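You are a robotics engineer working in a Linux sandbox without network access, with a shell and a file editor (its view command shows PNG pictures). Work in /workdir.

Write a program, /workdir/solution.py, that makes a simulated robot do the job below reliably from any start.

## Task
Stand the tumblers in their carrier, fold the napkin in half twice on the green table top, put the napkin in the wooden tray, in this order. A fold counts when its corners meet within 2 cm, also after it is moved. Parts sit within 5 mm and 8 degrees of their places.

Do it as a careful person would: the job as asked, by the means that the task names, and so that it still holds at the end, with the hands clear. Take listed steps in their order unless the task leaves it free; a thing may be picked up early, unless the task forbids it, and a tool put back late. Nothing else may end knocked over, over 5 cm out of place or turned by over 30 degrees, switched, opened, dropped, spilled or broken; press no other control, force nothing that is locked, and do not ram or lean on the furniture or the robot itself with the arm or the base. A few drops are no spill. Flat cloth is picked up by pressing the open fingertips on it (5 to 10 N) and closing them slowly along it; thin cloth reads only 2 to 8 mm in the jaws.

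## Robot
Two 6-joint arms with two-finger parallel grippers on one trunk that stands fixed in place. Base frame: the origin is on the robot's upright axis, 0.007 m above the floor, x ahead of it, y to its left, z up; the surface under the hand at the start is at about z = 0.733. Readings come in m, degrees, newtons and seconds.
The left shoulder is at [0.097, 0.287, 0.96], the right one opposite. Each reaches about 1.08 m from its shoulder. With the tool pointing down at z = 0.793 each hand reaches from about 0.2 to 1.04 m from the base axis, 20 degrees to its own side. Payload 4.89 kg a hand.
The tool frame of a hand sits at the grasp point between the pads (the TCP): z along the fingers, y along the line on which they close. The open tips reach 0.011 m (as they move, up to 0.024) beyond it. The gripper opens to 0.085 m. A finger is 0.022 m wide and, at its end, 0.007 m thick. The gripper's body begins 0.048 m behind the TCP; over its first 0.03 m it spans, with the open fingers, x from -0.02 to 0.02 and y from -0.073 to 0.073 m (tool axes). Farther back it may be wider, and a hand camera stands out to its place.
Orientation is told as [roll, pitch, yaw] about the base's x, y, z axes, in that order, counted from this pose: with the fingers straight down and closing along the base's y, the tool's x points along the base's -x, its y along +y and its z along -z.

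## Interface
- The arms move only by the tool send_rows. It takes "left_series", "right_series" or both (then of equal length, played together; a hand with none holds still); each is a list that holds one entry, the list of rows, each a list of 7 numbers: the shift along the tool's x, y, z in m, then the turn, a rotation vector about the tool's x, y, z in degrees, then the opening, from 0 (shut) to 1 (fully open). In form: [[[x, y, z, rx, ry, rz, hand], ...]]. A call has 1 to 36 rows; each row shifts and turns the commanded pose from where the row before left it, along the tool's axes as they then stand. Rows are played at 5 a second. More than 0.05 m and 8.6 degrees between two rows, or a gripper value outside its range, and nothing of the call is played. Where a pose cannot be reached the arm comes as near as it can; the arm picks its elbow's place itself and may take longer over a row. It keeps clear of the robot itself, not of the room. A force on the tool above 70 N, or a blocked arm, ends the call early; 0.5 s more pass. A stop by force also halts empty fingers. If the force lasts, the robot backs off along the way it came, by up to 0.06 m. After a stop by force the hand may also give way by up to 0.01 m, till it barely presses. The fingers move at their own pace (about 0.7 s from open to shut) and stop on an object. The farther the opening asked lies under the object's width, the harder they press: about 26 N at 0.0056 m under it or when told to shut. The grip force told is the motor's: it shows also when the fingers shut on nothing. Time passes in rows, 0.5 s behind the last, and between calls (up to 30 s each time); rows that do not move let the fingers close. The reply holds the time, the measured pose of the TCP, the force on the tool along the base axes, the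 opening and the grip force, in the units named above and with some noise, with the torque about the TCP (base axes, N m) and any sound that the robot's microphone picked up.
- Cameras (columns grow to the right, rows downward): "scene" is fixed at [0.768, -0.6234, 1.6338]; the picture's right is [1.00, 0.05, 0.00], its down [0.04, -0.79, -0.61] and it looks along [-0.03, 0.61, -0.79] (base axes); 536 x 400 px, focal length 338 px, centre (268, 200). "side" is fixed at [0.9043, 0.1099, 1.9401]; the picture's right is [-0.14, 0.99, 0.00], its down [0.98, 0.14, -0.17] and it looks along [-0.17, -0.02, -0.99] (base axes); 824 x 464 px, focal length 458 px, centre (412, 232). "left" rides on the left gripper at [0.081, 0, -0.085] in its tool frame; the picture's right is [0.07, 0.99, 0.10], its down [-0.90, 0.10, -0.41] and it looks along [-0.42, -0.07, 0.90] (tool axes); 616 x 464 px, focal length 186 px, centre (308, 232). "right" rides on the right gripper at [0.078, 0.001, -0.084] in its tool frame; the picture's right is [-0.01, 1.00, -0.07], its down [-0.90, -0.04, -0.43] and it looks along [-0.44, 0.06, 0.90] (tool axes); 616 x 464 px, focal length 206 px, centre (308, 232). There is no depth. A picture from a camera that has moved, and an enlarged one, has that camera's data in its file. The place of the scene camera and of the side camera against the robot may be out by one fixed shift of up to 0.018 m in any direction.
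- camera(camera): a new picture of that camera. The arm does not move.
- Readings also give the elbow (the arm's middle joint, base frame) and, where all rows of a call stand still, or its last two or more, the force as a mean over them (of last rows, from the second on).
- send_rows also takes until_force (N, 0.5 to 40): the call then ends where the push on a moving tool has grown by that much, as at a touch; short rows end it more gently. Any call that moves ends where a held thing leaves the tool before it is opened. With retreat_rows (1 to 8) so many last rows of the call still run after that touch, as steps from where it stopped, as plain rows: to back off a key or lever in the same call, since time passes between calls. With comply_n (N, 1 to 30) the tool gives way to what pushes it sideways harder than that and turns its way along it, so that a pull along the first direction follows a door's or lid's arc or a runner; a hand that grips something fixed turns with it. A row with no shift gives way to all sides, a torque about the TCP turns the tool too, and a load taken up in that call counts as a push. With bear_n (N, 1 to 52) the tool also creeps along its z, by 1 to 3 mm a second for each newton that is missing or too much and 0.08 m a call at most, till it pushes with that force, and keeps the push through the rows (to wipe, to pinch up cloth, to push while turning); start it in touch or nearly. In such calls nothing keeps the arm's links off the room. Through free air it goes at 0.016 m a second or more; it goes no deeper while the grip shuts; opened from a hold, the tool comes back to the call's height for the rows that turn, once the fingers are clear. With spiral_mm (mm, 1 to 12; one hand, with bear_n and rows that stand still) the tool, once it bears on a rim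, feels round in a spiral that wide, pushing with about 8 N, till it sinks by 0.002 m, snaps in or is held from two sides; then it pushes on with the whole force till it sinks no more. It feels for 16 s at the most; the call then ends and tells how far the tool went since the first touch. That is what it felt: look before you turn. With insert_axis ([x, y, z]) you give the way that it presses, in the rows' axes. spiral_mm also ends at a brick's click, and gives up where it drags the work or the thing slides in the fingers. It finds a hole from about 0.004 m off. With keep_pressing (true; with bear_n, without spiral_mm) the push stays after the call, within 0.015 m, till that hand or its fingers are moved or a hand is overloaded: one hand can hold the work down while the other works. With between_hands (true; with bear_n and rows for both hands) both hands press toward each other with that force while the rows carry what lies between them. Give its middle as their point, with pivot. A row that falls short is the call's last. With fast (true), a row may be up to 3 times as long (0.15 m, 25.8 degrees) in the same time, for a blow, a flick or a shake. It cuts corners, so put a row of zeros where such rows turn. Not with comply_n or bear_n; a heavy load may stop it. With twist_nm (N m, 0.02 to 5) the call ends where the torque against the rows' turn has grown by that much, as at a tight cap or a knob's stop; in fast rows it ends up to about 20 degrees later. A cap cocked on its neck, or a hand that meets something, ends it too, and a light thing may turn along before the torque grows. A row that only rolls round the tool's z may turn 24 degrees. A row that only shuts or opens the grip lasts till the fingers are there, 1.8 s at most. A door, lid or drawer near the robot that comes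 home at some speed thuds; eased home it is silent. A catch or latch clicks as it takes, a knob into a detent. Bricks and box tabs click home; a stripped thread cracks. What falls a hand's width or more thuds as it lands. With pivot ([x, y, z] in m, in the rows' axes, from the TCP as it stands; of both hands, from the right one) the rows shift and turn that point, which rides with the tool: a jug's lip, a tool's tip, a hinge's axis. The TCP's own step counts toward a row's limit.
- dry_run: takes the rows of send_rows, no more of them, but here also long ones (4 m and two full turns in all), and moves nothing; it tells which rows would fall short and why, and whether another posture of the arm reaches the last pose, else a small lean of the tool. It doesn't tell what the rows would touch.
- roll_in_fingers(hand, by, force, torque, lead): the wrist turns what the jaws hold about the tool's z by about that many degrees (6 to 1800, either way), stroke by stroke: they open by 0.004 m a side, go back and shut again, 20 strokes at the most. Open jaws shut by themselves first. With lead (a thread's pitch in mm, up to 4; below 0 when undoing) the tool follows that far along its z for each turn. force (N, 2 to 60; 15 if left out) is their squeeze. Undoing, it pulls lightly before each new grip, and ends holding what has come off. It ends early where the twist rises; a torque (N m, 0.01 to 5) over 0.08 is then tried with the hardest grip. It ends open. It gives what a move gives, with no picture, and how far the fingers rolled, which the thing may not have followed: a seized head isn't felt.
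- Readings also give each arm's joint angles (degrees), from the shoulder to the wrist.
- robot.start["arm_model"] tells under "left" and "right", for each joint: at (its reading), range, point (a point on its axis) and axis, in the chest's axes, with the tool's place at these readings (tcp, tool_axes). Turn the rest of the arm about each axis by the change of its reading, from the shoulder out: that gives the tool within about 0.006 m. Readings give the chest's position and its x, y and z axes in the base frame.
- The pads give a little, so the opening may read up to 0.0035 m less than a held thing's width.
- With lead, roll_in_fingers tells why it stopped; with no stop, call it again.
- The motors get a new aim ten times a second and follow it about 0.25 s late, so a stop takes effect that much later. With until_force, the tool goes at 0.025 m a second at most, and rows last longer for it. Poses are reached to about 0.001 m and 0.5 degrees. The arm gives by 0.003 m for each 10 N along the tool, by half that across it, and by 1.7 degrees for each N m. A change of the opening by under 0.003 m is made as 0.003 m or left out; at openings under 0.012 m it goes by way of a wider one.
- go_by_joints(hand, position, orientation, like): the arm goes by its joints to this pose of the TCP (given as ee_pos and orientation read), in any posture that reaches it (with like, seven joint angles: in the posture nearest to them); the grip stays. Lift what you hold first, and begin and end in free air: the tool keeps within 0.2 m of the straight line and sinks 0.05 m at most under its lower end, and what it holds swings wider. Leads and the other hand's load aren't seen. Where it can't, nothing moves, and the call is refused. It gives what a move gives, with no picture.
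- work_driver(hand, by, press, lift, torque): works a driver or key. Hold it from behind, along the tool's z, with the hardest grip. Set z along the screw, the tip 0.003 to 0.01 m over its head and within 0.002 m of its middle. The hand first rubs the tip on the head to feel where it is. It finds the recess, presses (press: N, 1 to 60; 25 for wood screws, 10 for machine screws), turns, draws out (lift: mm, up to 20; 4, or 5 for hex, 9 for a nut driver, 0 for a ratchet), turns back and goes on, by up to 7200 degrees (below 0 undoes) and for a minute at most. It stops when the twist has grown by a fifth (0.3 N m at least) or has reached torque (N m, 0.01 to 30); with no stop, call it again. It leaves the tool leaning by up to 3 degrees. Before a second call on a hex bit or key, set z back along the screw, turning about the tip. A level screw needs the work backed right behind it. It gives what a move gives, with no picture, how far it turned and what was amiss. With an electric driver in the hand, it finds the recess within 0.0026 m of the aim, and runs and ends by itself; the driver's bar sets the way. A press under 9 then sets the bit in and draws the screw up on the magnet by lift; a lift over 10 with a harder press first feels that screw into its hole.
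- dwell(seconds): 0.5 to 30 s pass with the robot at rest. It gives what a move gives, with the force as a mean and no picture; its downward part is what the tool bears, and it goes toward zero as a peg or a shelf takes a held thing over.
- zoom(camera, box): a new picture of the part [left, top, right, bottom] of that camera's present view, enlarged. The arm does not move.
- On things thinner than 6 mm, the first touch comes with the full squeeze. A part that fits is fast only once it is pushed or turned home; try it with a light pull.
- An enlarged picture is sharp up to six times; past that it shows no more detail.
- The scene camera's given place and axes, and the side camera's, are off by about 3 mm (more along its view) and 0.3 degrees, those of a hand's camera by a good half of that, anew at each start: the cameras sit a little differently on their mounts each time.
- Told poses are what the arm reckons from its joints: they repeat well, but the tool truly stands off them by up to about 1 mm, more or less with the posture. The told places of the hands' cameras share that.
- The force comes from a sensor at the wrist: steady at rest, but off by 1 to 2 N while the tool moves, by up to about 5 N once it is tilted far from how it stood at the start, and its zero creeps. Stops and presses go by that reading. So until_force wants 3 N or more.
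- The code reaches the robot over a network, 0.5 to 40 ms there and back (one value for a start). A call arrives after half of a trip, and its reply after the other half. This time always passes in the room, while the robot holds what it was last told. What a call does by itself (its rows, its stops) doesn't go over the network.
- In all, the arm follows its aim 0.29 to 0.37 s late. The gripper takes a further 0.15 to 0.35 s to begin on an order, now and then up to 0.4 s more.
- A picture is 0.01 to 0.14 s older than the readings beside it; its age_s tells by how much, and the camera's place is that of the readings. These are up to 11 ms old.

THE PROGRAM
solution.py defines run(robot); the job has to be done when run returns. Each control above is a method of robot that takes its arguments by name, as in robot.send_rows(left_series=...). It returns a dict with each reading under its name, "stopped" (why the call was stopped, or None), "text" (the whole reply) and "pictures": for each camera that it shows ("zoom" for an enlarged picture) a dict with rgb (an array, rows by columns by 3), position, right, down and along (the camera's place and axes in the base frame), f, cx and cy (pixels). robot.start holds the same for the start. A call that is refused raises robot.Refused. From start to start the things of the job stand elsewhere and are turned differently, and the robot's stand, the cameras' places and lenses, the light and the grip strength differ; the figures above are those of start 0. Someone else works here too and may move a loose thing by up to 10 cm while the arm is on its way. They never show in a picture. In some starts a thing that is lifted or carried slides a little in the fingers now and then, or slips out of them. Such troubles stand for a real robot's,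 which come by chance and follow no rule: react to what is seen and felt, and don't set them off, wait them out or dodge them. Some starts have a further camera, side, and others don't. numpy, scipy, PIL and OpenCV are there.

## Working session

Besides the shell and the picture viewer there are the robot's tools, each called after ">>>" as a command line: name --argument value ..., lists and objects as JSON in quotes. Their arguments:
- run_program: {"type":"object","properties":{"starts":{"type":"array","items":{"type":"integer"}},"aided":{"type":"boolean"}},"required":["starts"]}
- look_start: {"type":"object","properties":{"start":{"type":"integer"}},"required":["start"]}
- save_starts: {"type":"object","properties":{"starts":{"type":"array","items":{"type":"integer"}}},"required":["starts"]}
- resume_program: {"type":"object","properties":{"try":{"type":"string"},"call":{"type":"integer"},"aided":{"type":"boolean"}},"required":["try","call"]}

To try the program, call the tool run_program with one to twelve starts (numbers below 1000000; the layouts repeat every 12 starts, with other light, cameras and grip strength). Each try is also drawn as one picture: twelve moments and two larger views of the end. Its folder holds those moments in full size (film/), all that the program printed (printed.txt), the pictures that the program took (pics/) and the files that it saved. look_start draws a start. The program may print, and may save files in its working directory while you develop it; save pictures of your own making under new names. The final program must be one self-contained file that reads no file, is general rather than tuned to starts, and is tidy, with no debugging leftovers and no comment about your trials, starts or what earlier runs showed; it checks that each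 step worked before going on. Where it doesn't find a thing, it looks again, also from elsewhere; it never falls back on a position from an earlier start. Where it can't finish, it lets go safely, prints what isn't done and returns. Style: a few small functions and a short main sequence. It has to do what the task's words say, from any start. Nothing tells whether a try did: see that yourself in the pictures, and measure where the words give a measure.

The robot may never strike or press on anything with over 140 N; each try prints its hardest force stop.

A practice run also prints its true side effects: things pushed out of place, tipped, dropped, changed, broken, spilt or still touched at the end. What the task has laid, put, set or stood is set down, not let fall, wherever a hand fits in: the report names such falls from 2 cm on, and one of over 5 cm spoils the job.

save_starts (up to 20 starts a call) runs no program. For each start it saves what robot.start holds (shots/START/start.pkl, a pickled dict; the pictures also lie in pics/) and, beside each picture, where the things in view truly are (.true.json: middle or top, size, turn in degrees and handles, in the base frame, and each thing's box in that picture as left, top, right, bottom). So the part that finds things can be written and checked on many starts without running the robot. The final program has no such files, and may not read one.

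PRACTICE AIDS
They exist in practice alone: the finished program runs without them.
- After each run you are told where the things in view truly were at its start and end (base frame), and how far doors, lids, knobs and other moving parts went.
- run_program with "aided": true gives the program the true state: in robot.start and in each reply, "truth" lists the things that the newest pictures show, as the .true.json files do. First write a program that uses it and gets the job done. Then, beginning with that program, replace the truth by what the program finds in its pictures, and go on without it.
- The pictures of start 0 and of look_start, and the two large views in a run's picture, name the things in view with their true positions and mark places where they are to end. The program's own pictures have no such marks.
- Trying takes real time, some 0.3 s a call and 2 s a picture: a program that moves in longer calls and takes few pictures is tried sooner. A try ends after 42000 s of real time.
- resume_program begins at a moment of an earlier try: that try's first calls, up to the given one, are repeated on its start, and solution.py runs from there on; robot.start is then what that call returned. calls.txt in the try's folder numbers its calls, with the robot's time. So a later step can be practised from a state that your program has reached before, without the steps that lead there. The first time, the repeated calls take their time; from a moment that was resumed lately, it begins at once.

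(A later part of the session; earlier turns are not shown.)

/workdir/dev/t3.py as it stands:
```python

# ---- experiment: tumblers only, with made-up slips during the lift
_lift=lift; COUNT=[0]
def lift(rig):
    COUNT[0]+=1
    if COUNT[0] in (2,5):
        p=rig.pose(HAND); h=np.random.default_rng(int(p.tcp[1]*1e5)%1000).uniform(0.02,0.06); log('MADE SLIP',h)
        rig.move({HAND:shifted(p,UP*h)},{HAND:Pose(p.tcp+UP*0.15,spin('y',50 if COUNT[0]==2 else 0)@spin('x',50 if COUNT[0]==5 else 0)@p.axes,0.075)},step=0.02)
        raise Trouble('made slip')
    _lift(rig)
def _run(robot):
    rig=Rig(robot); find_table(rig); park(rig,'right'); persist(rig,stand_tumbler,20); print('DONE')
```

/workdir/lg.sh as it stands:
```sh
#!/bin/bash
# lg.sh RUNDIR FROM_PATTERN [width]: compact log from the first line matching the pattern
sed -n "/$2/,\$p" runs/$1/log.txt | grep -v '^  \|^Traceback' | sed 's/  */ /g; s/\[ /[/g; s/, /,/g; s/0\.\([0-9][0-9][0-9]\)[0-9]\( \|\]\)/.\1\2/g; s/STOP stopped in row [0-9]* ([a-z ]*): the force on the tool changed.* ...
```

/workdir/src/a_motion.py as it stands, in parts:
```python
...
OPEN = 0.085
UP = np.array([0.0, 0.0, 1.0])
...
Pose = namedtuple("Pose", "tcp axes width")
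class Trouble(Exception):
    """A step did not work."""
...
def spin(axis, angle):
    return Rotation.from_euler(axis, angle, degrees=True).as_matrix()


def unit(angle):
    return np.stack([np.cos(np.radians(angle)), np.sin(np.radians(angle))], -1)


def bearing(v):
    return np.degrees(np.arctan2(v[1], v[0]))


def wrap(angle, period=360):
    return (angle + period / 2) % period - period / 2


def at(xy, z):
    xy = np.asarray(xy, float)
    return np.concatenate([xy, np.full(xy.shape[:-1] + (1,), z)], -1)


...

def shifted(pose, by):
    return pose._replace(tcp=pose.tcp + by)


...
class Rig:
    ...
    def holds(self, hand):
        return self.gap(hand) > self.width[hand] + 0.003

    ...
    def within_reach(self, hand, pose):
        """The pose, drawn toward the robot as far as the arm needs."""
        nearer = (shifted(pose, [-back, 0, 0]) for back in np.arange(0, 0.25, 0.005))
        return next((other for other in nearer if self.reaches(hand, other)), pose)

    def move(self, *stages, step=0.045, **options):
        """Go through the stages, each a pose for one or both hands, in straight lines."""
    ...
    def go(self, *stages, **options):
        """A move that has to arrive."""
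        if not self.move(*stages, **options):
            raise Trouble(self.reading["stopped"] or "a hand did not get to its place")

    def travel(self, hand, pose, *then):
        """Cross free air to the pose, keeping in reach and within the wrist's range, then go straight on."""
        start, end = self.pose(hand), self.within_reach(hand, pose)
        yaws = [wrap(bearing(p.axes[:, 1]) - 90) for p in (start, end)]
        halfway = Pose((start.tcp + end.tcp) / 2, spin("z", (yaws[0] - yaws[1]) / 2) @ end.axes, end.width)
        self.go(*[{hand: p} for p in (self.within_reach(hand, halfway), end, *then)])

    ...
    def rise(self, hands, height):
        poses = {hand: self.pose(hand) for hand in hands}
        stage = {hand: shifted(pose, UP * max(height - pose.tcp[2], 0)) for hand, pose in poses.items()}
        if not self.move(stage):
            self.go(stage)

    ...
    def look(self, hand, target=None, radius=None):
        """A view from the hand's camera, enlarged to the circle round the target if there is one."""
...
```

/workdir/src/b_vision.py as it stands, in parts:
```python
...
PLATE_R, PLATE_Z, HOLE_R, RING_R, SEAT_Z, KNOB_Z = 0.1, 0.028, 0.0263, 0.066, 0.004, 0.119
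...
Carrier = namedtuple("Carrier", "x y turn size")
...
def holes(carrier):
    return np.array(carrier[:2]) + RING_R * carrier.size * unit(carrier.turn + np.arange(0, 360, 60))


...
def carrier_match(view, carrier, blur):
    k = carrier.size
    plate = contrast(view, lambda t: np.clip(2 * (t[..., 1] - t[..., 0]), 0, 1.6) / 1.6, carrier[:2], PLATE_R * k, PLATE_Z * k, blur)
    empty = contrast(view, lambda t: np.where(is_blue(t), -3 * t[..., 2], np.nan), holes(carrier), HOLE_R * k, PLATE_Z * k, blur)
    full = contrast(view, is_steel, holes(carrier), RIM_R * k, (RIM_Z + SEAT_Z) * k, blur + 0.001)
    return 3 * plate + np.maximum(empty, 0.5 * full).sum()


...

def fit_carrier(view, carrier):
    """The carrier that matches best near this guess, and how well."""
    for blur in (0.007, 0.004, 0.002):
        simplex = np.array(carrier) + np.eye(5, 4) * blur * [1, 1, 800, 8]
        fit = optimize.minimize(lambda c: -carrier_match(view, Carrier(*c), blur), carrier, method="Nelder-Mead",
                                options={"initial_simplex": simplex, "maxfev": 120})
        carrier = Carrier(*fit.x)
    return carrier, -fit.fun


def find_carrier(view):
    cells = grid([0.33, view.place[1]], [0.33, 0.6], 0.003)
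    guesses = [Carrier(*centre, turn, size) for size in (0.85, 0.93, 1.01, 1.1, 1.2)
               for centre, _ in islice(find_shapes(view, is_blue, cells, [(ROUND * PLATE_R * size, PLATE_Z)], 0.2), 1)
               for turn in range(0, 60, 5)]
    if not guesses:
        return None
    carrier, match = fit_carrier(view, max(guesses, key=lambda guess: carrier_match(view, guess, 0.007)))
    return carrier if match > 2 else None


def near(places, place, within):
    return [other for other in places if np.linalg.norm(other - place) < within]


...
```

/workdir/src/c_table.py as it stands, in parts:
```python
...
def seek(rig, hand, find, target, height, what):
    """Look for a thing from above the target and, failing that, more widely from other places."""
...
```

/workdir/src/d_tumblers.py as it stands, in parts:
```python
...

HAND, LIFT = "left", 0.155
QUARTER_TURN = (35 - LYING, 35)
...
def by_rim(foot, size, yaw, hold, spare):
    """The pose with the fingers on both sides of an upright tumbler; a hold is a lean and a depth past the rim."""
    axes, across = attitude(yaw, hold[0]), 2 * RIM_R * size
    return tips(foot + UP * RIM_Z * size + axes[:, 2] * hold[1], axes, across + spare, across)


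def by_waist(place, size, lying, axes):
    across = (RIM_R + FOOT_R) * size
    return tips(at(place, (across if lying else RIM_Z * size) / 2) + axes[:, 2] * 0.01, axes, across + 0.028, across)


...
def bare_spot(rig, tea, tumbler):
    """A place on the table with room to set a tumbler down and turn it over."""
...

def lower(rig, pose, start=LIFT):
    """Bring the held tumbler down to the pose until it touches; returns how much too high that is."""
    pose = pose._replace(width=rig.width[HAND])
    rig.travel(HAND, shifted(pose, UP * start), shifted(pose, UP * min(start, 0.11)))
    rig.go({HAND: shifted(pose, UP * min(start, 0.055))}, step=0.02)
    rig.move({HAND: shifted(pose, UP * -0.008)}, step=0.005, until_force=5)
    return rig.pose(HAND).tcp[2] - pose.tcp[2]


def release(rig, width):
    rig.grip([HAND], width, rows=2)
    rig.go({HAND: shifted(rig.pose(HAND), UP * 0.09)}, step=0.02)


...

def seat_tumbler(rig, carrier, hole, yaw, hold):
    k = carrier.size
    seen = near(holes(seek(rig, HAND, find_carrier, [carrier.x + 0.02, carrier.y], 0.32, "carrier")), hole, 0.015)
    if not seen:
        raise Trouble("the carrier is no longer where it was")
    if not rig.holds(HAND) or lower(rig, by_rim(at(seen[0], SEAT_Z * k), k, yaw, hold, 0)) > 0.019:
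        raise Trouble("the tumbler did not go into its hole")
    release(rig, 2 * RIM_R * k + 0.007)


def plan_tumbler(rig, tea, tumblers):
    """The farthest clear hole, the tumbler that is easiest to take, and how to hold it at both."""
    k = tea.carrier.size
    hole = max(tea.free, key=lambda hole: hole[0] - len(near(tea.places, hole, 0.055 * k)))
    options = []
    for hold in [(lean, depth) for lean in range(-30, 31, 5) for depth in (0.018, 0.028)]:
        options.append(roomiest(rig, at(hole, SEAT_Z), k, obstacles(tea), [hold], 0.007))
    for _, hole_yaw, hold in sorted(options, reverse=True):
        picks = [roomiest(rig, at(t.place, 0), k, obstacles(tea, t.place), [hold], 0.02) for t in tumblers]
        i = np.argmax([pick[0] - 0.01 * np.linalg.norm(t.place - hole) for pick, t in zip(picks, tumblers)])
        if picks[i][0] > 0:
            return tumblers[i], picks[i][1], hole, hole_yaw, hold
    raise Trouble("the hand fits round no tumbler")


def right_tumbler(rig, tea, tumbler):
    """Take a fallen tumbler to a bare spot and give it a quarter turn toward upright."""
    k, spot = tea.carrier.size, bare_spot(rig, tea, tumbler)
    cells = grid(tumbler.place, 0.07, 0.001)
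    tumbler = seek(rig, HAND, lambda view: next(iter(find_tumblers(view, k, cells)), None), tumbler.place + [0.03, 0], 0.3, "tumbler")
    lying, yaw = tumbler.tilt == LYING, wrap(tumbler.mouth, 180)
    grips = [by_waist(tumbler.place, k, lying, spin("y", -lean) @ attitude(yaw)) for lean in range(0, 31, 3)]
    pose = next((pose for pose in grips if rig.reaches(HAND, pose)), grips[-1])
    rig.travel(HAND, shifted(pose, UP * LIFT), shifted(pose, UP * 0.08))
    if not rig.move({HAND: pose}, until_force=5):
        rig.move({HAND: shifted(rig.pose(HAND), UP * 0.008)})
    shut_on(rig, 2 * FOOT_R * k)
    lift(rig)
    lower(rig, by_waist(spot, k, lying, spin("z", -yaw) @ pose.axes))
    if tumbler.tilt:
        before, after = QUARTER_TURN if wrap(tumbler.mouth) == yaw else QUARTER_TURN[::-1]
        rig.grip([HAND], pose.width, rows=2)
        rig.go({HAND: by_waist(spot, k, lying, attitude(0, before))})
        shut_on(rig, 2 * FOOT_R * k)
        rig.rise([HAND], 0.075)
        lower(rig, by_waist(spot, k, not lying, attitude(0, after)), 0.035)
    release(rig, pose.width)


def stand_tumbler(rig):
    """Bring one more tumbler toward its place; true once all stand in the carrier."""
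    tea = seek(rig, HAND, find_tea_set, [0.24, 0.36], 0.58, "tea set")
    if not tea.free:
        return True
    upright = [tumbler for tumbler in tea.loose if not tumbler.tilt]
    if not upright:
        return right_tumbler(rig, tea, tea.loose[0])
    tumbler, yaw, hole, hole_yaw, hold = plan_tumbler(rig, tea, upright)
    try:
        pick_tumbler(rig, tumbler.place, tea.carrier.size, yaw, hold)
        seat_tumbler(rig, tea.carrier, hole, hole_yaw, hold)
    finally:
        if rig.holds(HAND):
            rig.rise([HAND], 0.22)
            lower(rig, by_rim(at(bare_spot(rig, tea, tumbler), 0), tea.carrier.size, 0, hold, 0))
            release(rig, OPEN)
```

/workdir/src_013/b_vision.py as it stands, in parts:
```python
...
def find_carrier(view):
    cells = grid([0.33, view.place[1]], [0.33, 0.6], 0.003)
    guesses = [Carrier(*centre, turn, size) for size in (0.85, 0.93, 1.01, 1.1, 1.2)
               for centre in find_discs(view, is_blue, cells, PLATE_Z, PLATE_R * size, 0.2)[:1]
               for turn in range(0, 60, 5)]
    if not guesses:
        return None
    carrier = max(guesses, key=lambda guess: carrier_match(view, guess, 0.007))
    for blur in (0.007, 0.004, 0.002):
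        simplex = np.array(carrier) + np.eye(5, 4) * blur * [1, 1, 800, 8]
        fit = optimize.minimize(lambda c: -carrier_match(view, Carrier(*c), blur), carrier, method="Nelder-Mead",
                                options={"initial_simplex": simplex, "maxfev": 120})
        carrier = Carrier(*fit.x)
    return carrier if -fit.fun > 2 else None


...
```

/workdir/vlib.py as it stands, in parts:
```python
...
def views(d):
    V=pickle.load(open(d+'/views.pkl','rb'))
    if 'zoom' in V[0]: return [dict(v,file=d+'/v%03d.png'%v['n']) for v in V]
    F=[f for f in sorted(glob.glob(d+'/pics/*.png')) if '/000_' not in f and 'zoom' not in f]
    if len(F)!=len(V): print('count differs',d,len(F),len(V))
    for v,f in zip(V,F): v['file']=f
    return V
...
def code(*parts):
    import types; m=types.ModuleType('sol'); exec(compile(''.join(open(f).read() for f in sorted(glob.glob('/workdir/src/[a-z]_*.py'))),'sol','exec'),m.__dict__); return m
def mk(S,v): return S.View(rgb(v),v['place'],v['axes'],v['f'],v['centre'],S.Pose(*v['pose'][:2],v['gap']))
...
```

>>> run_program --starts '[147,156,163,165,166,167]' --aided true

```text
start 147: the program ran to its end; ended at 515 s after 330 calls; force stops 0; side effects: none; picture: runs/015_start147/film.png
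truly, at the start (base frame, m): tumbler carrier middle [0.892, 0.333, 0.792], turned -178.0 degrees; steel tea tumbler middle [0.654, 0.296, 0.77], turned 33.0 degrees; steel tea tumbler middle [0.694, 0.414, 0.77], turned -177.0 degrees; steel tea tumbler middle [0.617, 0.432, 0.77], turned -35.0 degrees; steel tea tumbler middle [0.721, 0.251, 0.77], turned -113.0 degrees; steel tea tumbler middle [0.736, 0.344, 0.77], turned -83.0 degrees; steel tea tumbler middle [0.818, 0.57, 0.77], turned 51.0 degrees; napkin middle [0.802, 0.025, 0.739], its own corners [[0.624, 0.186, 0.736], [0.647, -0.171, 0.739], [0.9, 0.051, 0.738], [0.981, 0.191, 0.736]], 83% lying open; green table top top [0.925, 0.015, 0.736], turned -89.0 degrees; tea tray top [0.859, -0.317, 0.741], turned -82.0 degrees
truly, at the end (base frame, m): tumbler carrier middle [0.893, 0.331, 0.792], turned -179.0 degrees; steel tea tumbler middle [0.862, 0.384, 0.774], turned 55.0 degrees; steel tea tumbler middle [0.926, 0.279, 0.774], turned -107.0 degrees; steel tea tumbler middle [0.865, 0.278, 0.774], turned 20.0 degrees; steel tea tumbler middle [0.833, 0.33, 0.774], turned 53.0 degrees; steel tea tumbler middle [0.955, 0.334, 0.774], turned -29.0 degrees; steel tea tumbler middle [0.924, 0.384, 0.774], turned -20.0 degrees; napkin middle [0.802, 0.025, 0.738], its own corners [[0.624, 0.186, 0.736], [0.647, -0.171, 0.736], [0.899, 0.051, 0.737], [0.981, 0.191, 0.736]], 83% lying open; green table top top [0.925, 0.015, 0.736], turned -89.0 degrees; tea tray top [0.859, -0.317, 0.741], turned -82.0 degrees; wooden tray middle [0.859, -0.317, 0.747], turned -82.0 degrees
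Looking again, because made slip.
Looking again, because made slip.
Looking again, because stopped in row 7 (left hand): the held thing left the tool; the commanded pose is now the measured one.
Looking again, because stopped in row 7 (left hand): the held thing left the tool; the commanded pose is now the measured one.
Looking again, because stopped in row 6 (left hand): the held thing left the tool; the commanded pose is now the measured one.
DONE

start 156: the program ran to its end; ended at 320 s after 207 calls; force stops 0; side effects: none; picture: runs/015_start156/film.png
truly, at the start (base frame, m): tumbler carrier middle [0.947, 0.45, 0.79], turned -45.0 degrees; steel tea tumbler middle [0.661, 0.309, 0.767], turned -81.0 degrees; steel tea tumbler middle [0.639, 0.391, 0.767], turned -85.0 degrees; steel tea tumbler middle [0.693, 0.631, 0.767], turned -56.0 degrees; steel tea tumbler middle [0.759, 0.311, 0.767], turned -90.0 degrees; steel tea tumbler middle [0.645, 0.514, 0.767], turned -174.0 degrees; steel tea tumbler middle [0.777, 0.533, 0.767], turned -83.0 degrees; napkin middle [0.823, 0.071, 0.734], its own corners [[0.645, 0.248, 0.733], [0.644, -0.104, 0.733], [1.001, -0.105, 0.733], [1.002, 0.247, 0.733]], 100% lying open; green table top top [0.938, 0.091, 0.733], turned -90.0 degrees; tea tray top [0.808, -0.297, 0.738], turned -103.0 degrees
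truly, at the end (base frame, m): tumbler carrier middle [0.947, 0.45, 0.79], turned -45.0 degrees; steel tea tumbler middle [0.932, 0.389, 0.771], turned -60.0 degrees; steel tea tumbler middle [0.903, 0.494, 0.771], turned -169.0 degrees; steel tea tumbler middle [0.963, 0.512, 0.771], turned -102.0 degrees; steel tea tumbler middle [0.885, 0.434, 0.771], turned -104.0 degrees; steel tea tumbler middle [0.993, 0.406, 0.771], turned -109.0 degrees; steel tea tumbler middle [1.009, 0.467, 0.771], turned -105.0 degrees; napkin middle [0.823, 0.071, 0.734], its own corners [[0.645, 0.248, 0.733], [0.644, -0.104, 0.733], [1.001, -0.105, 0.733], [1.002, 0.247, 0.733]], 100% lying open; green table top top [0.938, 0.091, 0.733], turned -90.0 degrees; tea tray top [0.808, -0.297, 0.738], turned -103.0 degrees; wooden tray middle [0.808, -0.297, 0.744], turned -103.0 degrees
Looking again, because made slip.
Looking again, because made slip.
Looking again, because stopped in row 7 (left hand): the held thing left the tool; the commanded pose is now the measured one.
DONE

start 163: the program ran to its end; ended at 373 s after 312 calls; force stops 0; side effects: none; picture: runs/015_start163/film.png
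truly, at the start (base frame, m): tumbler carrier middle [0.942, 0.331, 0.792], turned 148.0 degrees; steel tea tumbler middle [0.672, 0.128, 0.768], turned -131.0 degrees; steel tea tumbler middle [0.719, 0.492, 0.768], turned 36.0 degrees; steel tea tumbler middle [0.669, 0.22, 0.768], turned -150.0 degrees; steel tea tumbler middle [0.791, 0.148, 0.768], turned -135.0 degrees; steel tea tumbler middle [0.737, 0.361, 0.768], turned 99.0 degrees; steel tea tumbler middle [0.926, 0.158, 0.768], turned 81.0 degrees; napkin middle [0.855, -0.132, 0.732], its own corners [[0.686, 0.052, 0.732], [0.668, -0.299, 0.732], [1.025, -0.317, 0.732], [1.042, 0.036, 0.732]], 99% lying open; green table top top [0.953, -0.121, 0.731], turned -93.0 degrees; tea tray top [0.878, -0.514, 0.736], turned -53.0 degrees
truly, at the end (base frame, m): tumbler carrier middle [0.943, 0.331, 0.792], turned 148.0 degrees; steel tea tumbler middle [0.948, 0.399, 0.772], turned -173.0 degrees; steel tea tumbler middle [0.884, 0.3, 0.772], turned 9.0 degrees; steel tea tumbler middle [0.942, 0.263, 0.772], turned -96.0 degrees; steel tea tumbler middle [1.005, 0.363, 0.772], turned 106.0 degrees; steel tea tumbler middle [-0.005, 0.533, 0.017], turned 97.0 degrees; steel tea tumbler middle [1.002, 0.296, 0.772], turned 117.0 degrees; napkin middle [0.855, -0.132, 0.732], its own corners [[0.686, 0.052, 0.732], [0.668, -0.299, 0.732], [1.025, -0.317, 0.732], [1.042, 0.036, 0.732]], 99% lying open; green table top top [0.953, -0.121, 0.731], turned -93.0 degrees; tea tray top [0.878, -0.514, 0.736], turned -53.0 degrees
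Looking again, because made slip.
Looking again, because made slip.
Looking again, because the tea set is not to be seen.
Looking again, because the tea set is not to be seen.
Looking again, because the tea set is not to be seen.
Looking again, because the tea set is not to be seen.
Looking again, because the tea set is not to be seen.
Looking again, because a hand did not get to its place.
Looking again, because the tea set is not to be seen.
Looking again, because a hand did not get to its place.
Looking again, because the tea set is not to be seen.
Looking again, because the tea set is not to be seen.
Looking again, because the tea set is not to be seen.
Looking again, because the tea set is not to be seen.
ERR Trouble('repeated tries did not help')

start 165: the program ran to its end; ended at 293 s after 193 calls; force stops 0; side effects: none; picture: runs/015_start165/film.png
truly, at the start (base frame, m): tumbler carrier middle [0.967, 0.445, 0.803], turned -25.0 degrees; steel tea tumbler middle [0.643, 0.311, 0.781], turned 165.0 degrees; steel tea tumbler middle [0.606, 0.411, 0.781], turned 111.0 degrees; steel tea tumbler middle [0.602, 0.532, 0.781], turned -131.0 degrees; steel tea tumbler middle [0.785, 0.324, 0.781], turned -82.0 degrees; steel tea tumbler middle [0.666, 0.569, 0.781], turned -8.0 degrees; steel tea tumbler middle [0.778, 0.464, 0.781], turned -12.0 degrees; napkin middle [0.815, 0.099, 0.749], its own corners [[0.639, 0.258, 0.747], [0.666, -0.094, 0.747], [0.797, -0.003, 0.747], [0.995, 0.277, 0.76]], 82% lying open; green table top top [0.95, 0.106, 0.746], turned -86.0 degrees; tea tray top [0.809, -0.239, 0.751], turned -85.0 degrees; wooden tray middle [0.809, -0.239, 0.757], turned -85.0 degrees
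truly, at the end (base frame, m): tumbler carrier middle [0.97, 0.447, 0.803], turned -26.0 degrees; steel tea tumbler middle [0.913, 0.475, 0.784], turned 140.0 degrees; steel tea tumbler middle [0.974, 0.383, 0.784], turned 156.0 degrees; steel tea tumbler middle [0.966, 0.51, 0.784], turned -166.0 degrees; steel tea tumbler middle [0.917, 0.412, 0.784], turned -135.0 degrees; steel tea tumbler middle [1.023, 0.482, 0.784], turned 14.0 degrees; steel tea tumbler middle [1.027, 0.418, 0.784], turned -12.0 degrees; napkin middle [0.815, 0.099, 0.749], its own corners [[0.639, 0.258, 0.747], [0.666, -0.094, 0.747], [0.797, -0.003, 0.747], [0.995, 0.277, 0.76]], 82% lying open; green table top top [0.95, 0.106, 0.746], turned -86.0 degrees; tea tray top [0.809, -0.239, 0.751], turned -85.0 degrees; wooden tray middle [0.809, -0.239, 0.757], turned -85.0 degrees
Looking again, because made slip.
Looking again, because made slip.
DONE

start 166: the program ran to its end; ended at 274 s after 185 calls; force stops 0; side effects: none; picture: runs/015_start166/film.png
truly, at the start (base frame, m): tumbler carrier middle [0.922, 0.419, 0.803], turned 23.0 degrees; steel tea tumbler middle [0.868, 0.616, 0.78], turned -176.0 degrees; steel tea tumbler middle [0.675, 0.301, 0.78], turned 136.0 degrees; steel tea tumbler middle [0.681, 0.52, 0.78], turned -131.0 degrees; steel tea tumbler middle [0.764, 0.302, 0.78], turned -71.0 degrees; steel tea tumbler middle [0.758, 0.436, 0.78], turned -102.0 degrees; steel tea tumbler middle [0.692, 0.375, 0.78], turned 75.0 degrees; napkin middle [0.874, 0.071, 0.747], its own corners [[0.686, 0.236, 0.746], [0.706, -0.116, 0.746], [1.063, -0.095, 0.746], [1.042, 0.257, 0.746]], 99% lying open; green table top top [0.971,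 0.083, 0.746], turned -89.0 degrees; tea tray top [0.877, -0.323, 0.751], turned -117.0 degrees
truly, at the end (base frame, m): tumbler carrier middle [0.923, 0.42, 0.803], turned 23.0 degrees; steel tea tumbler middle [0.982, 0.444, 0.784], turned -177.0 degrees; steel tea tumbler middle [0.916, 0.359, 0.784], turned 117.0 degrees; steel tea tumbler middle [0.932, 0.482, 0.784], turned 158.0 degrees; steel tea tumbler middle [0.973, 0.383, 0.784], turned 36.0 degrees; steel tea tumbler middle [0.865, 0.397, 0.784], turned -6.0 degrees; steel tea tumbler middle [0.874, 0.458, 0.784], turned 118.0 degrees; napkin middle [0.874, 0.071, 0.747], its own corners [[0.686, 0.236, 0.746], [0.706, -0.116, 0.746], [1.063, -0.095, 0.746], [1.042, 0.257, 0.746]], 99% lying open; green table top top [0.971, 0.083, 0.746], turned -89.0 degrees; tea tray top [0.877, -0.323, 0.751], turned -117.0 degrees
Looking again, because made slip.
Looking again, because a hand did not get to its place.
Looking again, because made slip.
Looking again, because the tumbler is no longer where it was.
DONE

start 167: the program ran to its end; ended at 312 s after 202 calls; force stops 0; side effects: none; picture: runs/015_start167/film.png
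truly, at the start (base frame, m): tumbler carrier middle [0.898, 0.373, 0.797], turned 117.0 degrees; steel tea tumbler middle [0.604, 0.285, 0.774], turned -103.0 degrees; steel tea tumbler middle [0.612, 0.395, 0.774], turned -90.0 degrees; steel tea tumbler middle [0.599, 0.562, 0.774], turned -41.0 degrees; steel tea tumbler middle [0.708, 0.284, 0.774], turned -93.0 degrees; steel tea tumbler middle [0.752, 0.415, 0.774], turned -116.0 degrees; steel tea tumbler middle [0.75, 0.54, 0.774], turned -15.0 degrees; napkin middle [0.806, 0.069, 0.738], its own corners [[0.608, 0.222, 0.738], [0.65, -0.128, 0.738], [1.005, -0.085, 0.738], [0.962, 0.265, 0.738]], 100% lying open; green table top top [0.925, 0.084, 0.737], turned -83.0 degrees; tea tray top [0.854, -0.327, 0.742], turned -100.0 degrees
truly, at the end (base frame, m): tumbler carrier middle [0.899, 0.373, 0.797], turned 117.0 degrees; steel tea tumbler middle [0.87, 0.432, 0.778], turned -122.0 degrees; steel tea tumbler middle [0.929, 0.315, 0.778], turned -30.0 degrees; steel tea tumbler middle [0.864, 0.317, 0.778], turned -138.0 degrees; steel tea tumbler middle [0.832, 0.377, 0.778], turned 143.0 degrees; steel tea tumbler middle [0.967, 0.37, 0.778], turned -117.0 degrees; steel tea tumbler middle [0.937, 0.429, 0.778], turned -93.0 degrees; napkin middle [0.806, 0.069, 0.738], its own corners [[0.608, 0.222, 0.738], [0.65, -0.128, 0.738], [1.005, -0.085, 0.738], [0.962, 0.265, 0.738]], 100% lying open; green table top top [0.925, 0.084, 0.737], turned -83.0 degrees; tea tray top [0.854, -0.327, 0.742], turned -100.0 degrees; wooden tray middle [0.854, -0.327, 0.748], turned -100.0 degrees
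Looking again, because the tumbler is no longer where it was.
Looking again, because made slip.
Looking again, because made slip.
DONE
```

```bash
cd /workdir; for s in 147 156 166; do ./lg.sh 015_start$s "#19" 190 | grep -B3 "TROUBLE.*\(stopped\|did not get\)" | grep -v "NOTE"; done;  ./lg.sh 015_start163 "#19" 330 | grep -B1 "TROUBLE.*\(did not get\)" | head -2;  ./lg.sh 015_start166 "#19" 400 | grep -B1 "TROUBLE.*\(did not get\)" | head -2; grep -c "right_tumbler/release/grip" runs/015_*/log.txt; ./lg.sh 015_start167 "right_tumbler" 150 | head -24
```

```text
#121 t181.6 right_tumbler/shut_on/grip l [0.059 .368 .033] F[-0.4,0.6,1.8] w.048 
#122 t183.8 right_tumbler/lift/lift l [.058 .369 .188] F[-0.5,0.2,0.1] w.048 
#123 t185.7 right_tumbler/lower/travel l [.121 0.464 .189] F[-0.4,-0.2,1.3] w.023 STOP stopped in row 7 (left hand): the held thing left the tool; the commanded pose is now the measured one 
--
#174 t264.2 persist/stand_tumbler/right_tumbler {'until_force': 5} l [.167 .537 .044] F[0.0,-0.6,1.1] w.074 
#175 t265.8 right_tumbler/shut_on/grip l [.167 .537 .044] F[-0.1,-0.9,1.4] w.048 
#176 t267.6 right_tumbler/lift/lift l [.167 .537 .171] F[0.1,-0.7,0.4] w.023 STOP stopped in row 7 (left hand): the held thing left the tool; the commanded pose is now the measured one ['sto
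--
#276 t434.1 pick_tumbler/shut_on/grip l [.167 .534 .058] F[-0.4,-0.3,1.6] w.051 
#277 t436.3 pick_tumbler/lift/lift l [.167 .534 .214] F[-0.2,-1.0,0.1] w.051 
#278 t438.2 seat_tumbler/seek/travel l [.310 .387 .231] F[0.0,0.0,0.3] w.035 STOP stopped in row 6 (left hand): the held thing left the tool; the commanded pose is now the measured one ['hea
#159 t242.7 persist/stand_tumbler/right_tumbler {'until_force': 5} l [.208 .445 .033] F[-0.5,-0.3,0.4] w.075 
#160 t244.4 right_tumbler/shut_on/grip l [.208 .445 .034] F[-0.7,-0.9,1.2] w.050 
#161 t246.3 right_tumbler/lift/lift l [.208 .446 .154] F[0.3,-1.1,-0.4] w.024 STOP stopped in row 7 (left hand): the held thing left the tool; the commanded pose is now the measured one ['st
#47 t64.4 persist/free_hands/grip r [-.119 -.423 .249] F[0.2,-0.1,-0.2] w.085 
#48 t65.2 persist/free_hands/rise r [-.119 -.423 .249] F[0.7,0.0,-0.1] w.085 
#49 t68.1 stand_tumbler/seek/travel l [.187 .363 .506] F[-0.6,-0.3,-0.3] w.085 
#226 t295.8 stand_tumbler/right_tumbler/travel l [.340 .841 .181] F[-1.0,-0.1,-0.2] w.078 ['left hand out of reach,approached as far as the arm can: row 16 (row 16: joint 3 at its end (1 is at the shoulder); short by 0.024 m and 0.0 degrees)']
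NOTE TROUBLE a hand did not get to its place
#49 t68.1 stand_tumbler/seek/travel l [.187 .363 .506] F[-0.6,-0.3,-0.3] w.085 
NOTE TROUBLE a hand did not get to its place
runs/015_start147/log.txt:6
runs/015_start156/log.txt:2
runs/015_start163/log.txt:1
runs/015_start165/log.txt:2
runs/015_start166/log.txt:1
runs/015_start167/log.txt:2
#125 t183.2 right_tumbler/seek/travel l [.194 .645 .207] F[0.0,0.3,1.0] w.085 
#126 LOOK left stand_tumbler right_tumbler seek 
#127 LOOK left stand_tumbler right_tumbler seek 
#128 t186.4 stand_tumbler/right_tumbler/travel l [.101 .622 .114] F[0.8,0.5,0.3] w.078 
#129 t190.3 persist/stand_tumbler/right_tumbler {'until_force': 5} l [.101 .623 .035] F[1.1,0.1,0.2] w.078 
#130 t191.7 right_tumbler/shut_on/grip l [.101 .622 0.036 ] F[-0.2,0.3,0.7] w.052 
#131 t194.0 right_tumbler/lift/lift l [.101 .622 .191] F[0.0,-0.5,-0.7] w.052 
#132 t197.4 right_tumbler/lower/travel l [.210 .558 0.145 ] F[-0.2,0.3,-0.2] w.052 
#133 t198.7 stand_tumbler/right_tumbler/lower l [.209 .558 .089] F[0.5,0.1,-0.1] w.052 
#134 t202.0 stand_tumbler/right_tumbler/lower {'until_force': 5} l [0.211 .559 .035] F[-0.1,0.2,0.6] w.052 TOUCH
#135 t203.6 stand_tumbler/right_tumbler/grip l [.211 .559 .035] F[0.0,0.5,0.7] w.077 
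#136 t205.7 persist/stand_tumbler/right_tumbler l [.218 .557 .031] F[0.8,0.6,2.2] w.077 
#137 t208.0 right_tumbler/shut_on/grip l [.218 0.558 .031] F[0.1,0.9,5.0] w.053 
#138 t208.8 stand_tumbler/right_tumbler/rise l [.217 .558 .073] F[1.0,1.0,1.5] w.053 
#139 t212.1 right_tumbler/lower/travel l [.203 .559 .080] F[-0.2,-0.2,-0.4] w.053 
#140 t213.0 stand_tumbler/right_tumbler/lower l [0.204 0.558 .080] F[-0.3,0.2,-0.5] w.053 
#141 t215.4 stand_tumbler/right_tumbler/lower {'until_force': 5} l [.204 .559 .044] F[-0.5,-0.1,0.2] w.053 TOUCH
#142 t217.1 right_tumbler/release/grip l [0.204 .559 .044] F[-0.6,-0.3,0.4] w.078 
#143 t218.7 stand_tumbler/right_tumbler/release l [.203 .558 0.135 ] F[-0.3,0.0,0.0] w.078 
#144 t221.4 stand_tumbler/seek/travel l [.236 .359 .496] F[-0.3,0.9,-0.2] w.085 
#145 LOOK left persist stand_tumbler seek 
#146 LOOK left persist stand_tumbler seek 
#147 t225.4 stand_tumbler/pick_tumbler/travel l [.213 .556 .120] F[0.3,0.1,0.5] w.076 
#148 LOOK left persist stand_tumbler pick_tumbler 
```

```bash
cd /workdir && cat > ev2.py <<'EOF'
from vlib import *
import time
S=code(); E={'survey':[],'hover2':[],'xy':[],'last':[],'vant':[],'s15':[]}
def fitxy(view,c):
    for blur in (0.007,0.004,0.002):
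        fit=S.optimize.minimize(lambda p:-S.carrier_match(view,c._replace(x=p[0],y=p[1]),blur),c[:2],method='Nelder-Mead',options={'initial_simplex':np.array(c[:2])+np.eye(3,2)*blur,'maxfev':60})
        c=c._replace(x=fit.x[0],y=fit.x[1])
    return c,-fit.fun
def err(f,h0): return np.linalg.norm(S.holes(f)[None]-h0[:,None],axis=2).min(1).mean()*1000
for d in sorted(glob.glob('runs/014_*')):
    for v in views(d):
        if v['tag']=='survey' and v['zoom']: sv=v
        if v['tag']=='hover2':
            last=S.find_carrier(mk(S,sv)); view=mk(S,v); h=v['hole'][None]
            f,m=S.fit_carrier(view,last); E['hover2'].append((err(f,h),m)); f,m=fitxy(view,last); E['xy'].append((err(f,h),m)); E['last'].append((err(last,h),S.carrier_match(view,last,0.004)))
            E['survey'].append([S.carrier_match(view,last._replace(x=last.x+dx,y=last.y+dy),0.004) for dx,dy in ((.01,0),(0,.02),(-.04,0))])
for d in sorted(glob.glob('runs/015_*')):
    for v in views(d)[::3]:
        c=v['truth']['tumbler carrier']
        if not(c and v['zoom'] and v['who'][1] in('stand_tumbler','seat_tumbler')): continue
        c=c[0]; tc=S.Carrier(*c['centre'][:2],c['yaw'],c['size'][0]/0.2); view=mk(S,v); f=S.find_carrier(view)
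        E['s15' if v['who'][1]=='stand_tumbler' else 'vant'].append((err(f,S.holes(tc)),(f.x-tc.x)*1000,(f.y-tc.y)*1000,f.size/tc.size))
for k in E: print(k,len(E[k])); print(np.percentile(E[k],[0,10,50,90,100],axis=0).T)
EOF
python3 ev2.py
```

```text
survey 31
[[ 0.0988  0.6748  0.9685  1.4707  1.9096]
 [-0.1517  0.0993  0.2922  0.4944  0.6744]
 [-0.0488  0.1935  0.3711  0.5591  0.6508]]
hover2 31
[[ 0.1065  0.5381  1.2113  2.4526 44.1043]
 [ 1.4458  2.817   4.3142  6.2712  7.3152]]
xy 31
[[ 0.1027  0.4692  1.4329  2.1865 21.6536]
 [ 0.3261  2.7403  4.2913  6.2568  7.2542]]
last 31
[[0.1966 0.4147 1.2665 2.5029 3.6815]
 [0.1069 2.6164 4.276  5.8733 6.5892]]
vant 8
[[ 0.559   0.5892  0.7514  1.9366  2.0306]
 [-0.8643 -0.647   0.3315  1.4738  1.9165]
 [-0.0705  0.0174  0.333   0.7978  0.8505]
 [ 0.9991  0.9991  1.0004  1.009   1.0166]]
s15 41
[[ 0.5444  0.6663  1.2938  2.4675  3.8863]
 [-2.5555 -2.1676 -0.5082  0.4465  2.6885]
 [-2.2178 -1.1354 -0.1233  1.3467  2.795 ]
 [ 0.991   0.9955  1.0035  1.009   1.0209]]
```

```bash
cd /workdir && python3 - <<'EOF'
p='src/d_tumblers.py'; s=open(p).read()
s=s.replace('HAND, LIFT = "left", 0.155','HAND, LIFT = "left", 0.105')
old=s[s.index('def lower('):s.index('def release(')]
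new='''def carry(rig, carrier, pose):
    """Take the held tumbler round the carrier's knob to above the pose."""
    centre = np.array(carrier[:2])
    start, end = ([np.linalg.norm(p.tcp[:2] - centre), bearing(p.tcp[:2] - centre), p.tcp[2], yaw_of(p)]
                  for p in (rig.pose(HAND), shifted(pose, UP * LIFT)))
    end[1] = start[1] + wrap(end[1] - start[1])
    way = [Pose(at(centre + radius * unit(angle), z), spin("z", yaw - end[3]) @ pose.axes, rig.width[HAND])
           for radius, angle, z, yaw in np.linspace(start, end, 9)[1:]]
    rig.go(*[{HAND: rig.within_reach(HAND, point)} for point in way], step=0.03)


def lower(rig, pose, start=0.055):
    """Bring the held tumbler down to the pose until it touches; returns how much too high that is."""
    pose = pose._replace(width=rig.width[HAND])
    rig.go({HAND: shifted(pose, UP * start)}, step=0.02)
    rig.move({HAND: shifted(pose, UP * -0.008)}, step=0.005, until_force=5)
    return rig.pose(HAND).tcp[2] - pose.tcp[2]


'''
s=s.replace(old,new)
old=s[s.index('def seat_tumbler('):s.index('def plan_tumbler(')]
new='''def seat_tumbler(rig, carrier, hole, yaw, hold):
    pose = by_rim(at(hole, SEAT_Z), carrier.size, yaw, hold, 0.007)
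    carry(rig, carrier, pose)
    if carrier_match(rig.look(HAND), carrier, 0.004) < 2:
        seen = near(holes(seek(rig, HAND, find_carrier, [carrier.x + 0.02, carrier.y], 0.32, "carrier")), hole, 0.015)
        if not seen:
            raise Trouble("the carrier is no longer where it was")
        pose = shifted(pose, at(seen[0] - hole, 0))
        carry(rig, carrier, pose)
    if not rig.holds(HAND) or lower(rig, pose) > 0.019:
        raise Trouble("the tumbler did not go into its hole")
    release(rig, pose.width)


'''
s=s.replace(old,new)
s=s.replace('''    rig.travel(HAND, shifted(pose, UP * LIFT), shifted(pose, UP * 0.08))
''','''    rig.travel(HAND, shifted(pose, UP * 0.15), shifted(pose, UP * 0.08))
''')
s=s.replace('''    lower(rig, by_waist(spot, k, lying, spin("z", -yaw) @ pose.axes))
''','''    pose = by_waist(spot, k, lying, spin("z", -yaw) @ pose.axes)
    carry(rig, tea.carrier, pose)
    lower(rig, pose)
''')
s=s.replace('''            rig.rise([HAND], 0.22)
            lower(rig, by_rim(at(bare_spot(rig, tea, tumbler), 0), tea.carrier.size, 0, hold, 0))
            release(rig, OPEN)
''','''            aside = by_rim(at(bare_spot(rig, tea, tumbler), 0), tea.carrier.size, 0, hold, 0.02)
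            rig.rise([HAND], aside.tcp[2] + LIFT)
            carry(rig, tea.carrier, aside)
            lower(rig, aside)
            release(rig, aside.width)
''')
open(p,'w').write(s)
p='src/a_motion.py'; s=open(p).read()
s=s.replace('''def shifted(''','''def yaw_of(pose):
    return wrap(bearing(pose.axes[:, 1]) - 90)


def shifted(''')
s=s.replace('''        yaws = [wrap(bearing(p.axes[:, 1]) - 90) for p in (start, end)]
        halfway = Pose((start.tcp + end.tcp) / 2, spin("z", (yaws[0] - yaws[1]) / 2) @ end.axes, end.width)
''','''        halfway = Pose((start.tcp + end.tcp) / 2, spin("z", (yaw_of(start) - yaw_of(end)) / 2) @ end.axes, end.width)
''')
s=s.replace('''        if not self.move(*stages, **options):
            raise Trouble(self.reading["stopped"] or "a hand did not get to its place")
''','''        if not self.move(*stages, **options) and (self.reading["stopped"] or not self.move(stages[-1], until_force=10)):
            raise Trouble(self.reading["stopped"] or "a hand did not get to its place")
''')
open(p,'w').write(s)
p='src/b_vision.py'; s=open(p).read()
old=s[s.index('def fit_carrier('):s.index('def find_carrier(')]
s=s.replace(old,'')
s=s.replace('''    carrier, match = fit_carrier(view, max(guesses, key=lambda guess: carrier_match(view, guess, 0.007)))
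    return carrier if match > 2 else None
''','''    carrier = max(guesses, key=lambda guess: carrier_match(view, guess, 0.007))
    for blur in (0.007, 0.004, 0.002):
        simplex = np.array(carrier) + np.eye(5, 4) * blur * [1, 1, 800, 8]
        fit = optimize.minimize(lambda c: -carrier_match(view, Carrier(*c), blur), carrier, method="Nelder-Mead",
                                options={"initial_simplex": simplex, "maxfev": 120})
        carrier = Carrier(*fit.x)
    return carrier if -fit.fun > 2 else None
''')
open(p,'w').write(s)
EOF
./lg.sh 013_start147 "see_napkin" 200 | grep -v "slide/grip\|park\|rise" | cut -c1-190; python3 nap.py 013_start147 5
```

```text
#138 t175.1 see_napkin/seek r [.184 -.114 .475] F[-0.4,-0.5,0.3] w.085 
#139 LOOK right see_napkin seek NAP [[60,184,0],[77,-174,3],[334,45,2],[417,183,0]]
#140 t176.5 first_fold/see_napkin/seek r [.147 -.015 .482] F[-0.3,-0.3,0.3] w.085 
#141 LOOK right see_napkin seek NAP [[60,184,0],[77,-174,3],[334,45,2],[417,183,0]]
#142 t180.4 first_fold/slide l [.113 .114 .043] F[-0.3,0.3,1.2] w.076 r [0.122 -.102 .042] F[-0.2,-0.2,0.4] w.075 
#143 t181.6 first_fold/slide l [.111 .116 0.018 ] F[-0.1,0.6,0.8] w.076 r [.121 -.102 .017] F[-0.3,-0.5,0.2] w.075 
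#145 t184.8 first_fold/slide {'bear_n': 5} l [0.029 .115 0.015 ] F[0.6,0.2,4.5] w.076 r [.028 -.103 .014] F[1.3,0.2,5.3] w.076 
#147 LOOK left run first_fold NAP [[-15,185,-12],[-16,-172,-9],[249,36,1],[337,174,0]]
#148 LOOK right run first_fold NAP [[-15,185,-13],[-16,-172,-9],[249,36,1],[337,174,0]]
NOTE seen [([-0.018 ,.180]),([-0.018 ,-.171])]
#149 t190.4 first_fold/fold/take_overhang l [-.075 .165 .011] F[-1.5,-0.2,3.0] w.043 r [-.075 -.151 .012] F[-1.8,-1.2,2.2] w.043 
#150 t191.8 first_fold/fold/take_overhang l [-.025 .165 0.013 ] F[-2.1,-0.1,2.6] w.043 r [-.025 -.152 .012] F[-2.2,-1.4,1.9] w.043 
#151 t193.2 fold/take_overhang/grip l [-.025 .165 0.013 ] F[-2.2,-0.5,2.9] w.020 r [-.025 -.152 .012] F[-2.3,-1.2,2.0] w.020 
#152 t194.8 fold/take_overhang/grip l [-.025 .165 .013] F[-2.2,-0.6,3.2] w.001 r [-.025 -.152 .012] F[-1.5,-1.5,4.5] w.001 
#153 t195.7 first_fold/fold/take_overhang l [-.025 .164 .031] F[-2.2,-0.2,2.0] w.001 r [-0.026 -.152 .031] F[-2.0,-1.1,1.6] w.001 
NOTE gaps [0.0012,.001]
#154 t201.3 first_fold/fold l [-.071 .166 0.29 ] F[-0.9,-0.5,1.7] w.001 r [-.071 -.151 .290] F[-1.1,-0.8,1.4] w.001 
#155 SNAP hang NAP [[-55,181,270],[-66,-170,279],[-41,-171,-76],[-43,177,-81]]
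#156 t205.5 first_fold/fold l [.254 .164 .181] F[-0.6,-0.1,1.2] w.001 r [.253 -.152 0.18 ] F[-1.6,-1.0,0.8] w.001 
#157 SNAP half NAP [[270,180,160],[260,-169,169],[35,-173,0],[35,181,0]]
#158 t207.9 first_fold/fold l [.134 .166 .158] F[-0.6,-0.2,1.0] w.001 r [.135 -.152 .158] F[-0.7,-0.6,0.8] w.001 
#159 LOOK left first_fold fold NAP [[149,181,137],[140,-170,146],[35,-173,0],[35,181,0]]
#160 LOOK right first_fold fold NAP [[149,181,137],[140,-170,146],[35,-173,0],[35,181,0]]
NOTE goals [([0.055 ,.164]),([0.053 ,-.153])]
#161 t211.8 first_fold/fold l [.035 .163 .027] F[-2.1,-1.2,2.7] w.001 r [.034 -.153 .026] F[-2.0,-1.1,2.2] w.001 
#162 t213.2 fold/let_go/grip l [0.035 .163 .027] F[-1.9,-1.1,2.6] w.009 r [.034 -.153 .026] F[-1.8,-1.0,2.2] w.009 
#163 t215.0 first_fold/fold/let_go l [-.010 .163 .037] F[-2.0,-1.0,1.9] w.009 r [-.010 -.153 .036] F[-1.7,-1.0,1.7] w.009 
#167 t223.2 second_fold/see_napkin/seek r [.195 .018 .262] F[0.4,-0.1,-0.3] w.084 
#168 LOOK right see_napkin seek NAP [[41,181,2],[32,-171,1],[37,-173,0],[37,182,0]]
NOTE strip Square(centre=([0.1242,.004]),turn=(-0.75),sides=([0.1804,.360]))
#169 t225.2 second_fold/slide r [.125 0.004 .043] F[-0.1,-0.5,0.4] w.076 
#170 t226.4 second_fold/slide r [.123 .003 .017] F[0.3,-0.4,0.5] w.076 
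#172 t231.8 second_fold/slide {'bear_n': 5} r [.195 .006 .015] F[-0.2,-0.6,4.4] w.076 
#174 t235.6 second_fold/see_napkin/seek r [.193 .007 .370] F[-0.3,-0.3,-0.4] w.085 
#175 LOOK right see_napkin seek NAP [[11,-61,1],[353,-101,1],[357,-96,0],[9,-60,0]]
NOTE strip Square(centre=([0.1937,.007]),turn=(-6.75),sides=([0.354 ,.182])) [.032 .115] [0.008 -.061]
#176 t238.1 second_fold/slide r [.073 .020 .044] F[-0.1,-0.5,0.0] w.076 
#177 t239.3 second_fold/slide r [0.075 .020 .016] F[-0.3,-0.3,0.2] w.076 
#179 t241.8 second_fold/slide {'bear_n': 5} r [.033 .007 .015] F[1.3,0.1,3.1] w.076 
#181 LOOK right run second_fold NAP [[-19,-82,-7],[330,-91,1],[334,-86,0],[-20,-80,-8]]
NOTE seen [([-0.018 ,.093]),([-0.02 ,-.080])]
#182 t247.5 second_fold/fold/take_overhang l [-.075 .081 .011] F[-1.3,-1.0,3.2] w.043 r [-.074 -.068 .011] F[-1.8,-1.3,3.2] w.043 
#183 t248.9 second_fold/fold/take_overhang l [-.024 .080 .012] F[-1.4,-0.4,2.7] w.043 r [-.024 -.068 .011] F[-2.6,-1.3,2.7] w.043 
#184 t250.2 fold/take_overhang/grip l [-.024 .080 .012] F[-0.8,-0.7,2.8] w.020 r [-.024 -.068 .011] F[-2.5,-1.1,2.7] w.020 
#185 t251.8 fold/take_overhang/grip l [-.024 .080 .012] F[-0.7,-0.6,3.1] w.002 r [-.024 -.068 .011] F[-2.4,-1.2,3.5] w.002 
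#186 t252.7 second_fold/fold/take_overhang l [-.025 .081 .031] F[-1.3,-1.0,2.7] w.002 r [-.025 -.068 .031] F[-2.3,-1.1,2.5] w.002 
NOTE gaps [0.0021,.002]
#187 t258.3 second_fold/fold l [-.070 .080 .281] F[-1.0,-0.5,1.4] w.002 r [-.070 -.068 .281] F[-1.2,-0.8,1.8] w.002 
#188 SNAP hang NAP [[-67,-82,276],[-58,-96,-73],[-82,-83,-80],[-67,-80,274]]
#189 t262.3 second_fold/fold l [.250 .080 .176] F[-1.1,-0.1,1.9] w.002 r [.250 -.067 .175] F[-1.9,-0.8,2.2] w.002 
#190 SNAP half NAP [[254,-82,169],[46,-108,0],[36,-95,1],[254,-80,168]]
#191 t264.7 second_fold/fold l [0.134 .081 .153] F[-0.7,-0.5,1.7] w.002 r [.133 -.069 .154] F[-1.0,-0.7,1.4] w.002 
#192 LOOK left second_fold fold NAP [[136,-83,148],[46,-108,0],[36,-95,1],[136,-81,147]]
#193 LOOK right second_fold fold NAP [[136,-83,148],[46,-108,0],[36,-95,1],[136,-81,147]]
NOTE goals [([0.045 ,.052]),([0.053 ,-.089])]
#194 t268.4 second_fold/fold l [.025 .056 .026] F[-1.0,-1.2,3.2] w.002 r [.033 -.092 .026] F[-2.0,-1.4,2.8] w.002 
#195 t269.8 fold/let_go/grip l [.025 .056 .026] F[-0.8,-1.4,3.2] w.009 r [.033 -.092 .026] F[-2.1,-1.2,2.9] w.009 
#196 t271.6 second_fold/fold/let_go l [-.019 .056 .037] F[-1.0,-1.0,2.1] w.009 r [-.010 -.092 .036] F[-1.9,-0.9,2.5] w.009 
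#200 t280.6 lay_in_tray/seek r [.278 -.340 .364] F[-0.2,0.1,-0.2] w.085 
#201 LOOK right lay_in_tray seek NAP [[30,-108,1],[49,-107,0],[40,-93,1],[30,-106,0]]
#202 t283.1 lay_in_tray/see_napkin/seek r [.194 .019 .259] F[-0.3,-0.1,-0.2] w.085 
#203 LOOK right see_napkin seek NAP [[30,-108,1],[49,-107,0],[40,-93,1],[30,-106,0]]
NOTE square Square(centre=([0.1125,-.011]),turn=(4.75),sides=([0.1832,.186])) Square(centre=([0.2878,-.323]),turn=(6.75),sides=([0.2645,.264]))
#204 t285.4 lay_in_tray/slide r [.112 -.011 .043] F[-0.2,0.1,0.2] w.076 
#205 t286.6 lay_in_tray/slide r [.112 -.011 .017] F[-0.1,-0.2,0.0] w.076 
#207 t290.8 lay_in_tray/slide {'bear_n': 5} r [.093 .006 .016] F[1.8,-0.2,5.7] w.076 
#209 LOOK right run lay_in_tray NAP [[-34,6,0],[-21,-8,-1],[-17,9,1],[-32,7,-1]]
NOTE seen [-0.033 0.005]
#210 t296.1 lay_in_tray/take_overhang r [-.075 .006 .013] F[-2.2,-1.2,2.4] w.043 
#211 t297.5 lay_in_tray/take_overhang r [-.025 .006 0.013 ] F[-2.7,-1.1,1.8] w.043 
#212 t298.9 lay_in_tray/take_overhang/grip r [-.025 .006 .013] F[-2.7,-1.1,1.8] w.020 
#213 t300.5 lay_in_tray/take_overhang/grip r [-.025 .006 .015] F[-1.2,-0.9,7.1] w.003 
#214 t301.3 lay_in_tray/take_overhang r [-.025 0.006 .030] F[-2.0,-0.8,1.7] w.002 
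NOTE gaps [.002]
#215 t308.6 lay_in_tray r [.364 -.226 .270] F[-1.5,-1.2,3.9] w.002 
#216 SNAP hang NAP [[361,-232,272],[381,-229,268],[370,-215,268],[362,-229,271]]
#217 t314.2 lay_in_tray r [.217 -.413 0.036 ] F[-0.8,-0.5,6.2] w.002 
#218 t315.6 lay_in_tray/let_go/grip r [.217 -.413 .034] F[-1.4,-1.3,3.1] w.009 
#219 t317.4 lay_in_tray/let_go r [.189 -.448 .045] F[-1.3,-1.1,2.9] w.009 
#221 t320.9 lay_in_tray/seek r [0.328 -.318 .263] F[-0.3,-0.4,-0.3] w.085 
#222 LOOK right lay_in_tray seek NAP [[208,-424,6],[223,-425,5],[214,-412,6],[207,-421,5]]
NOTE end Square(centre=([0.2876,-.327]),turn=(7.5),sides=([0.212 ,.212]))
```

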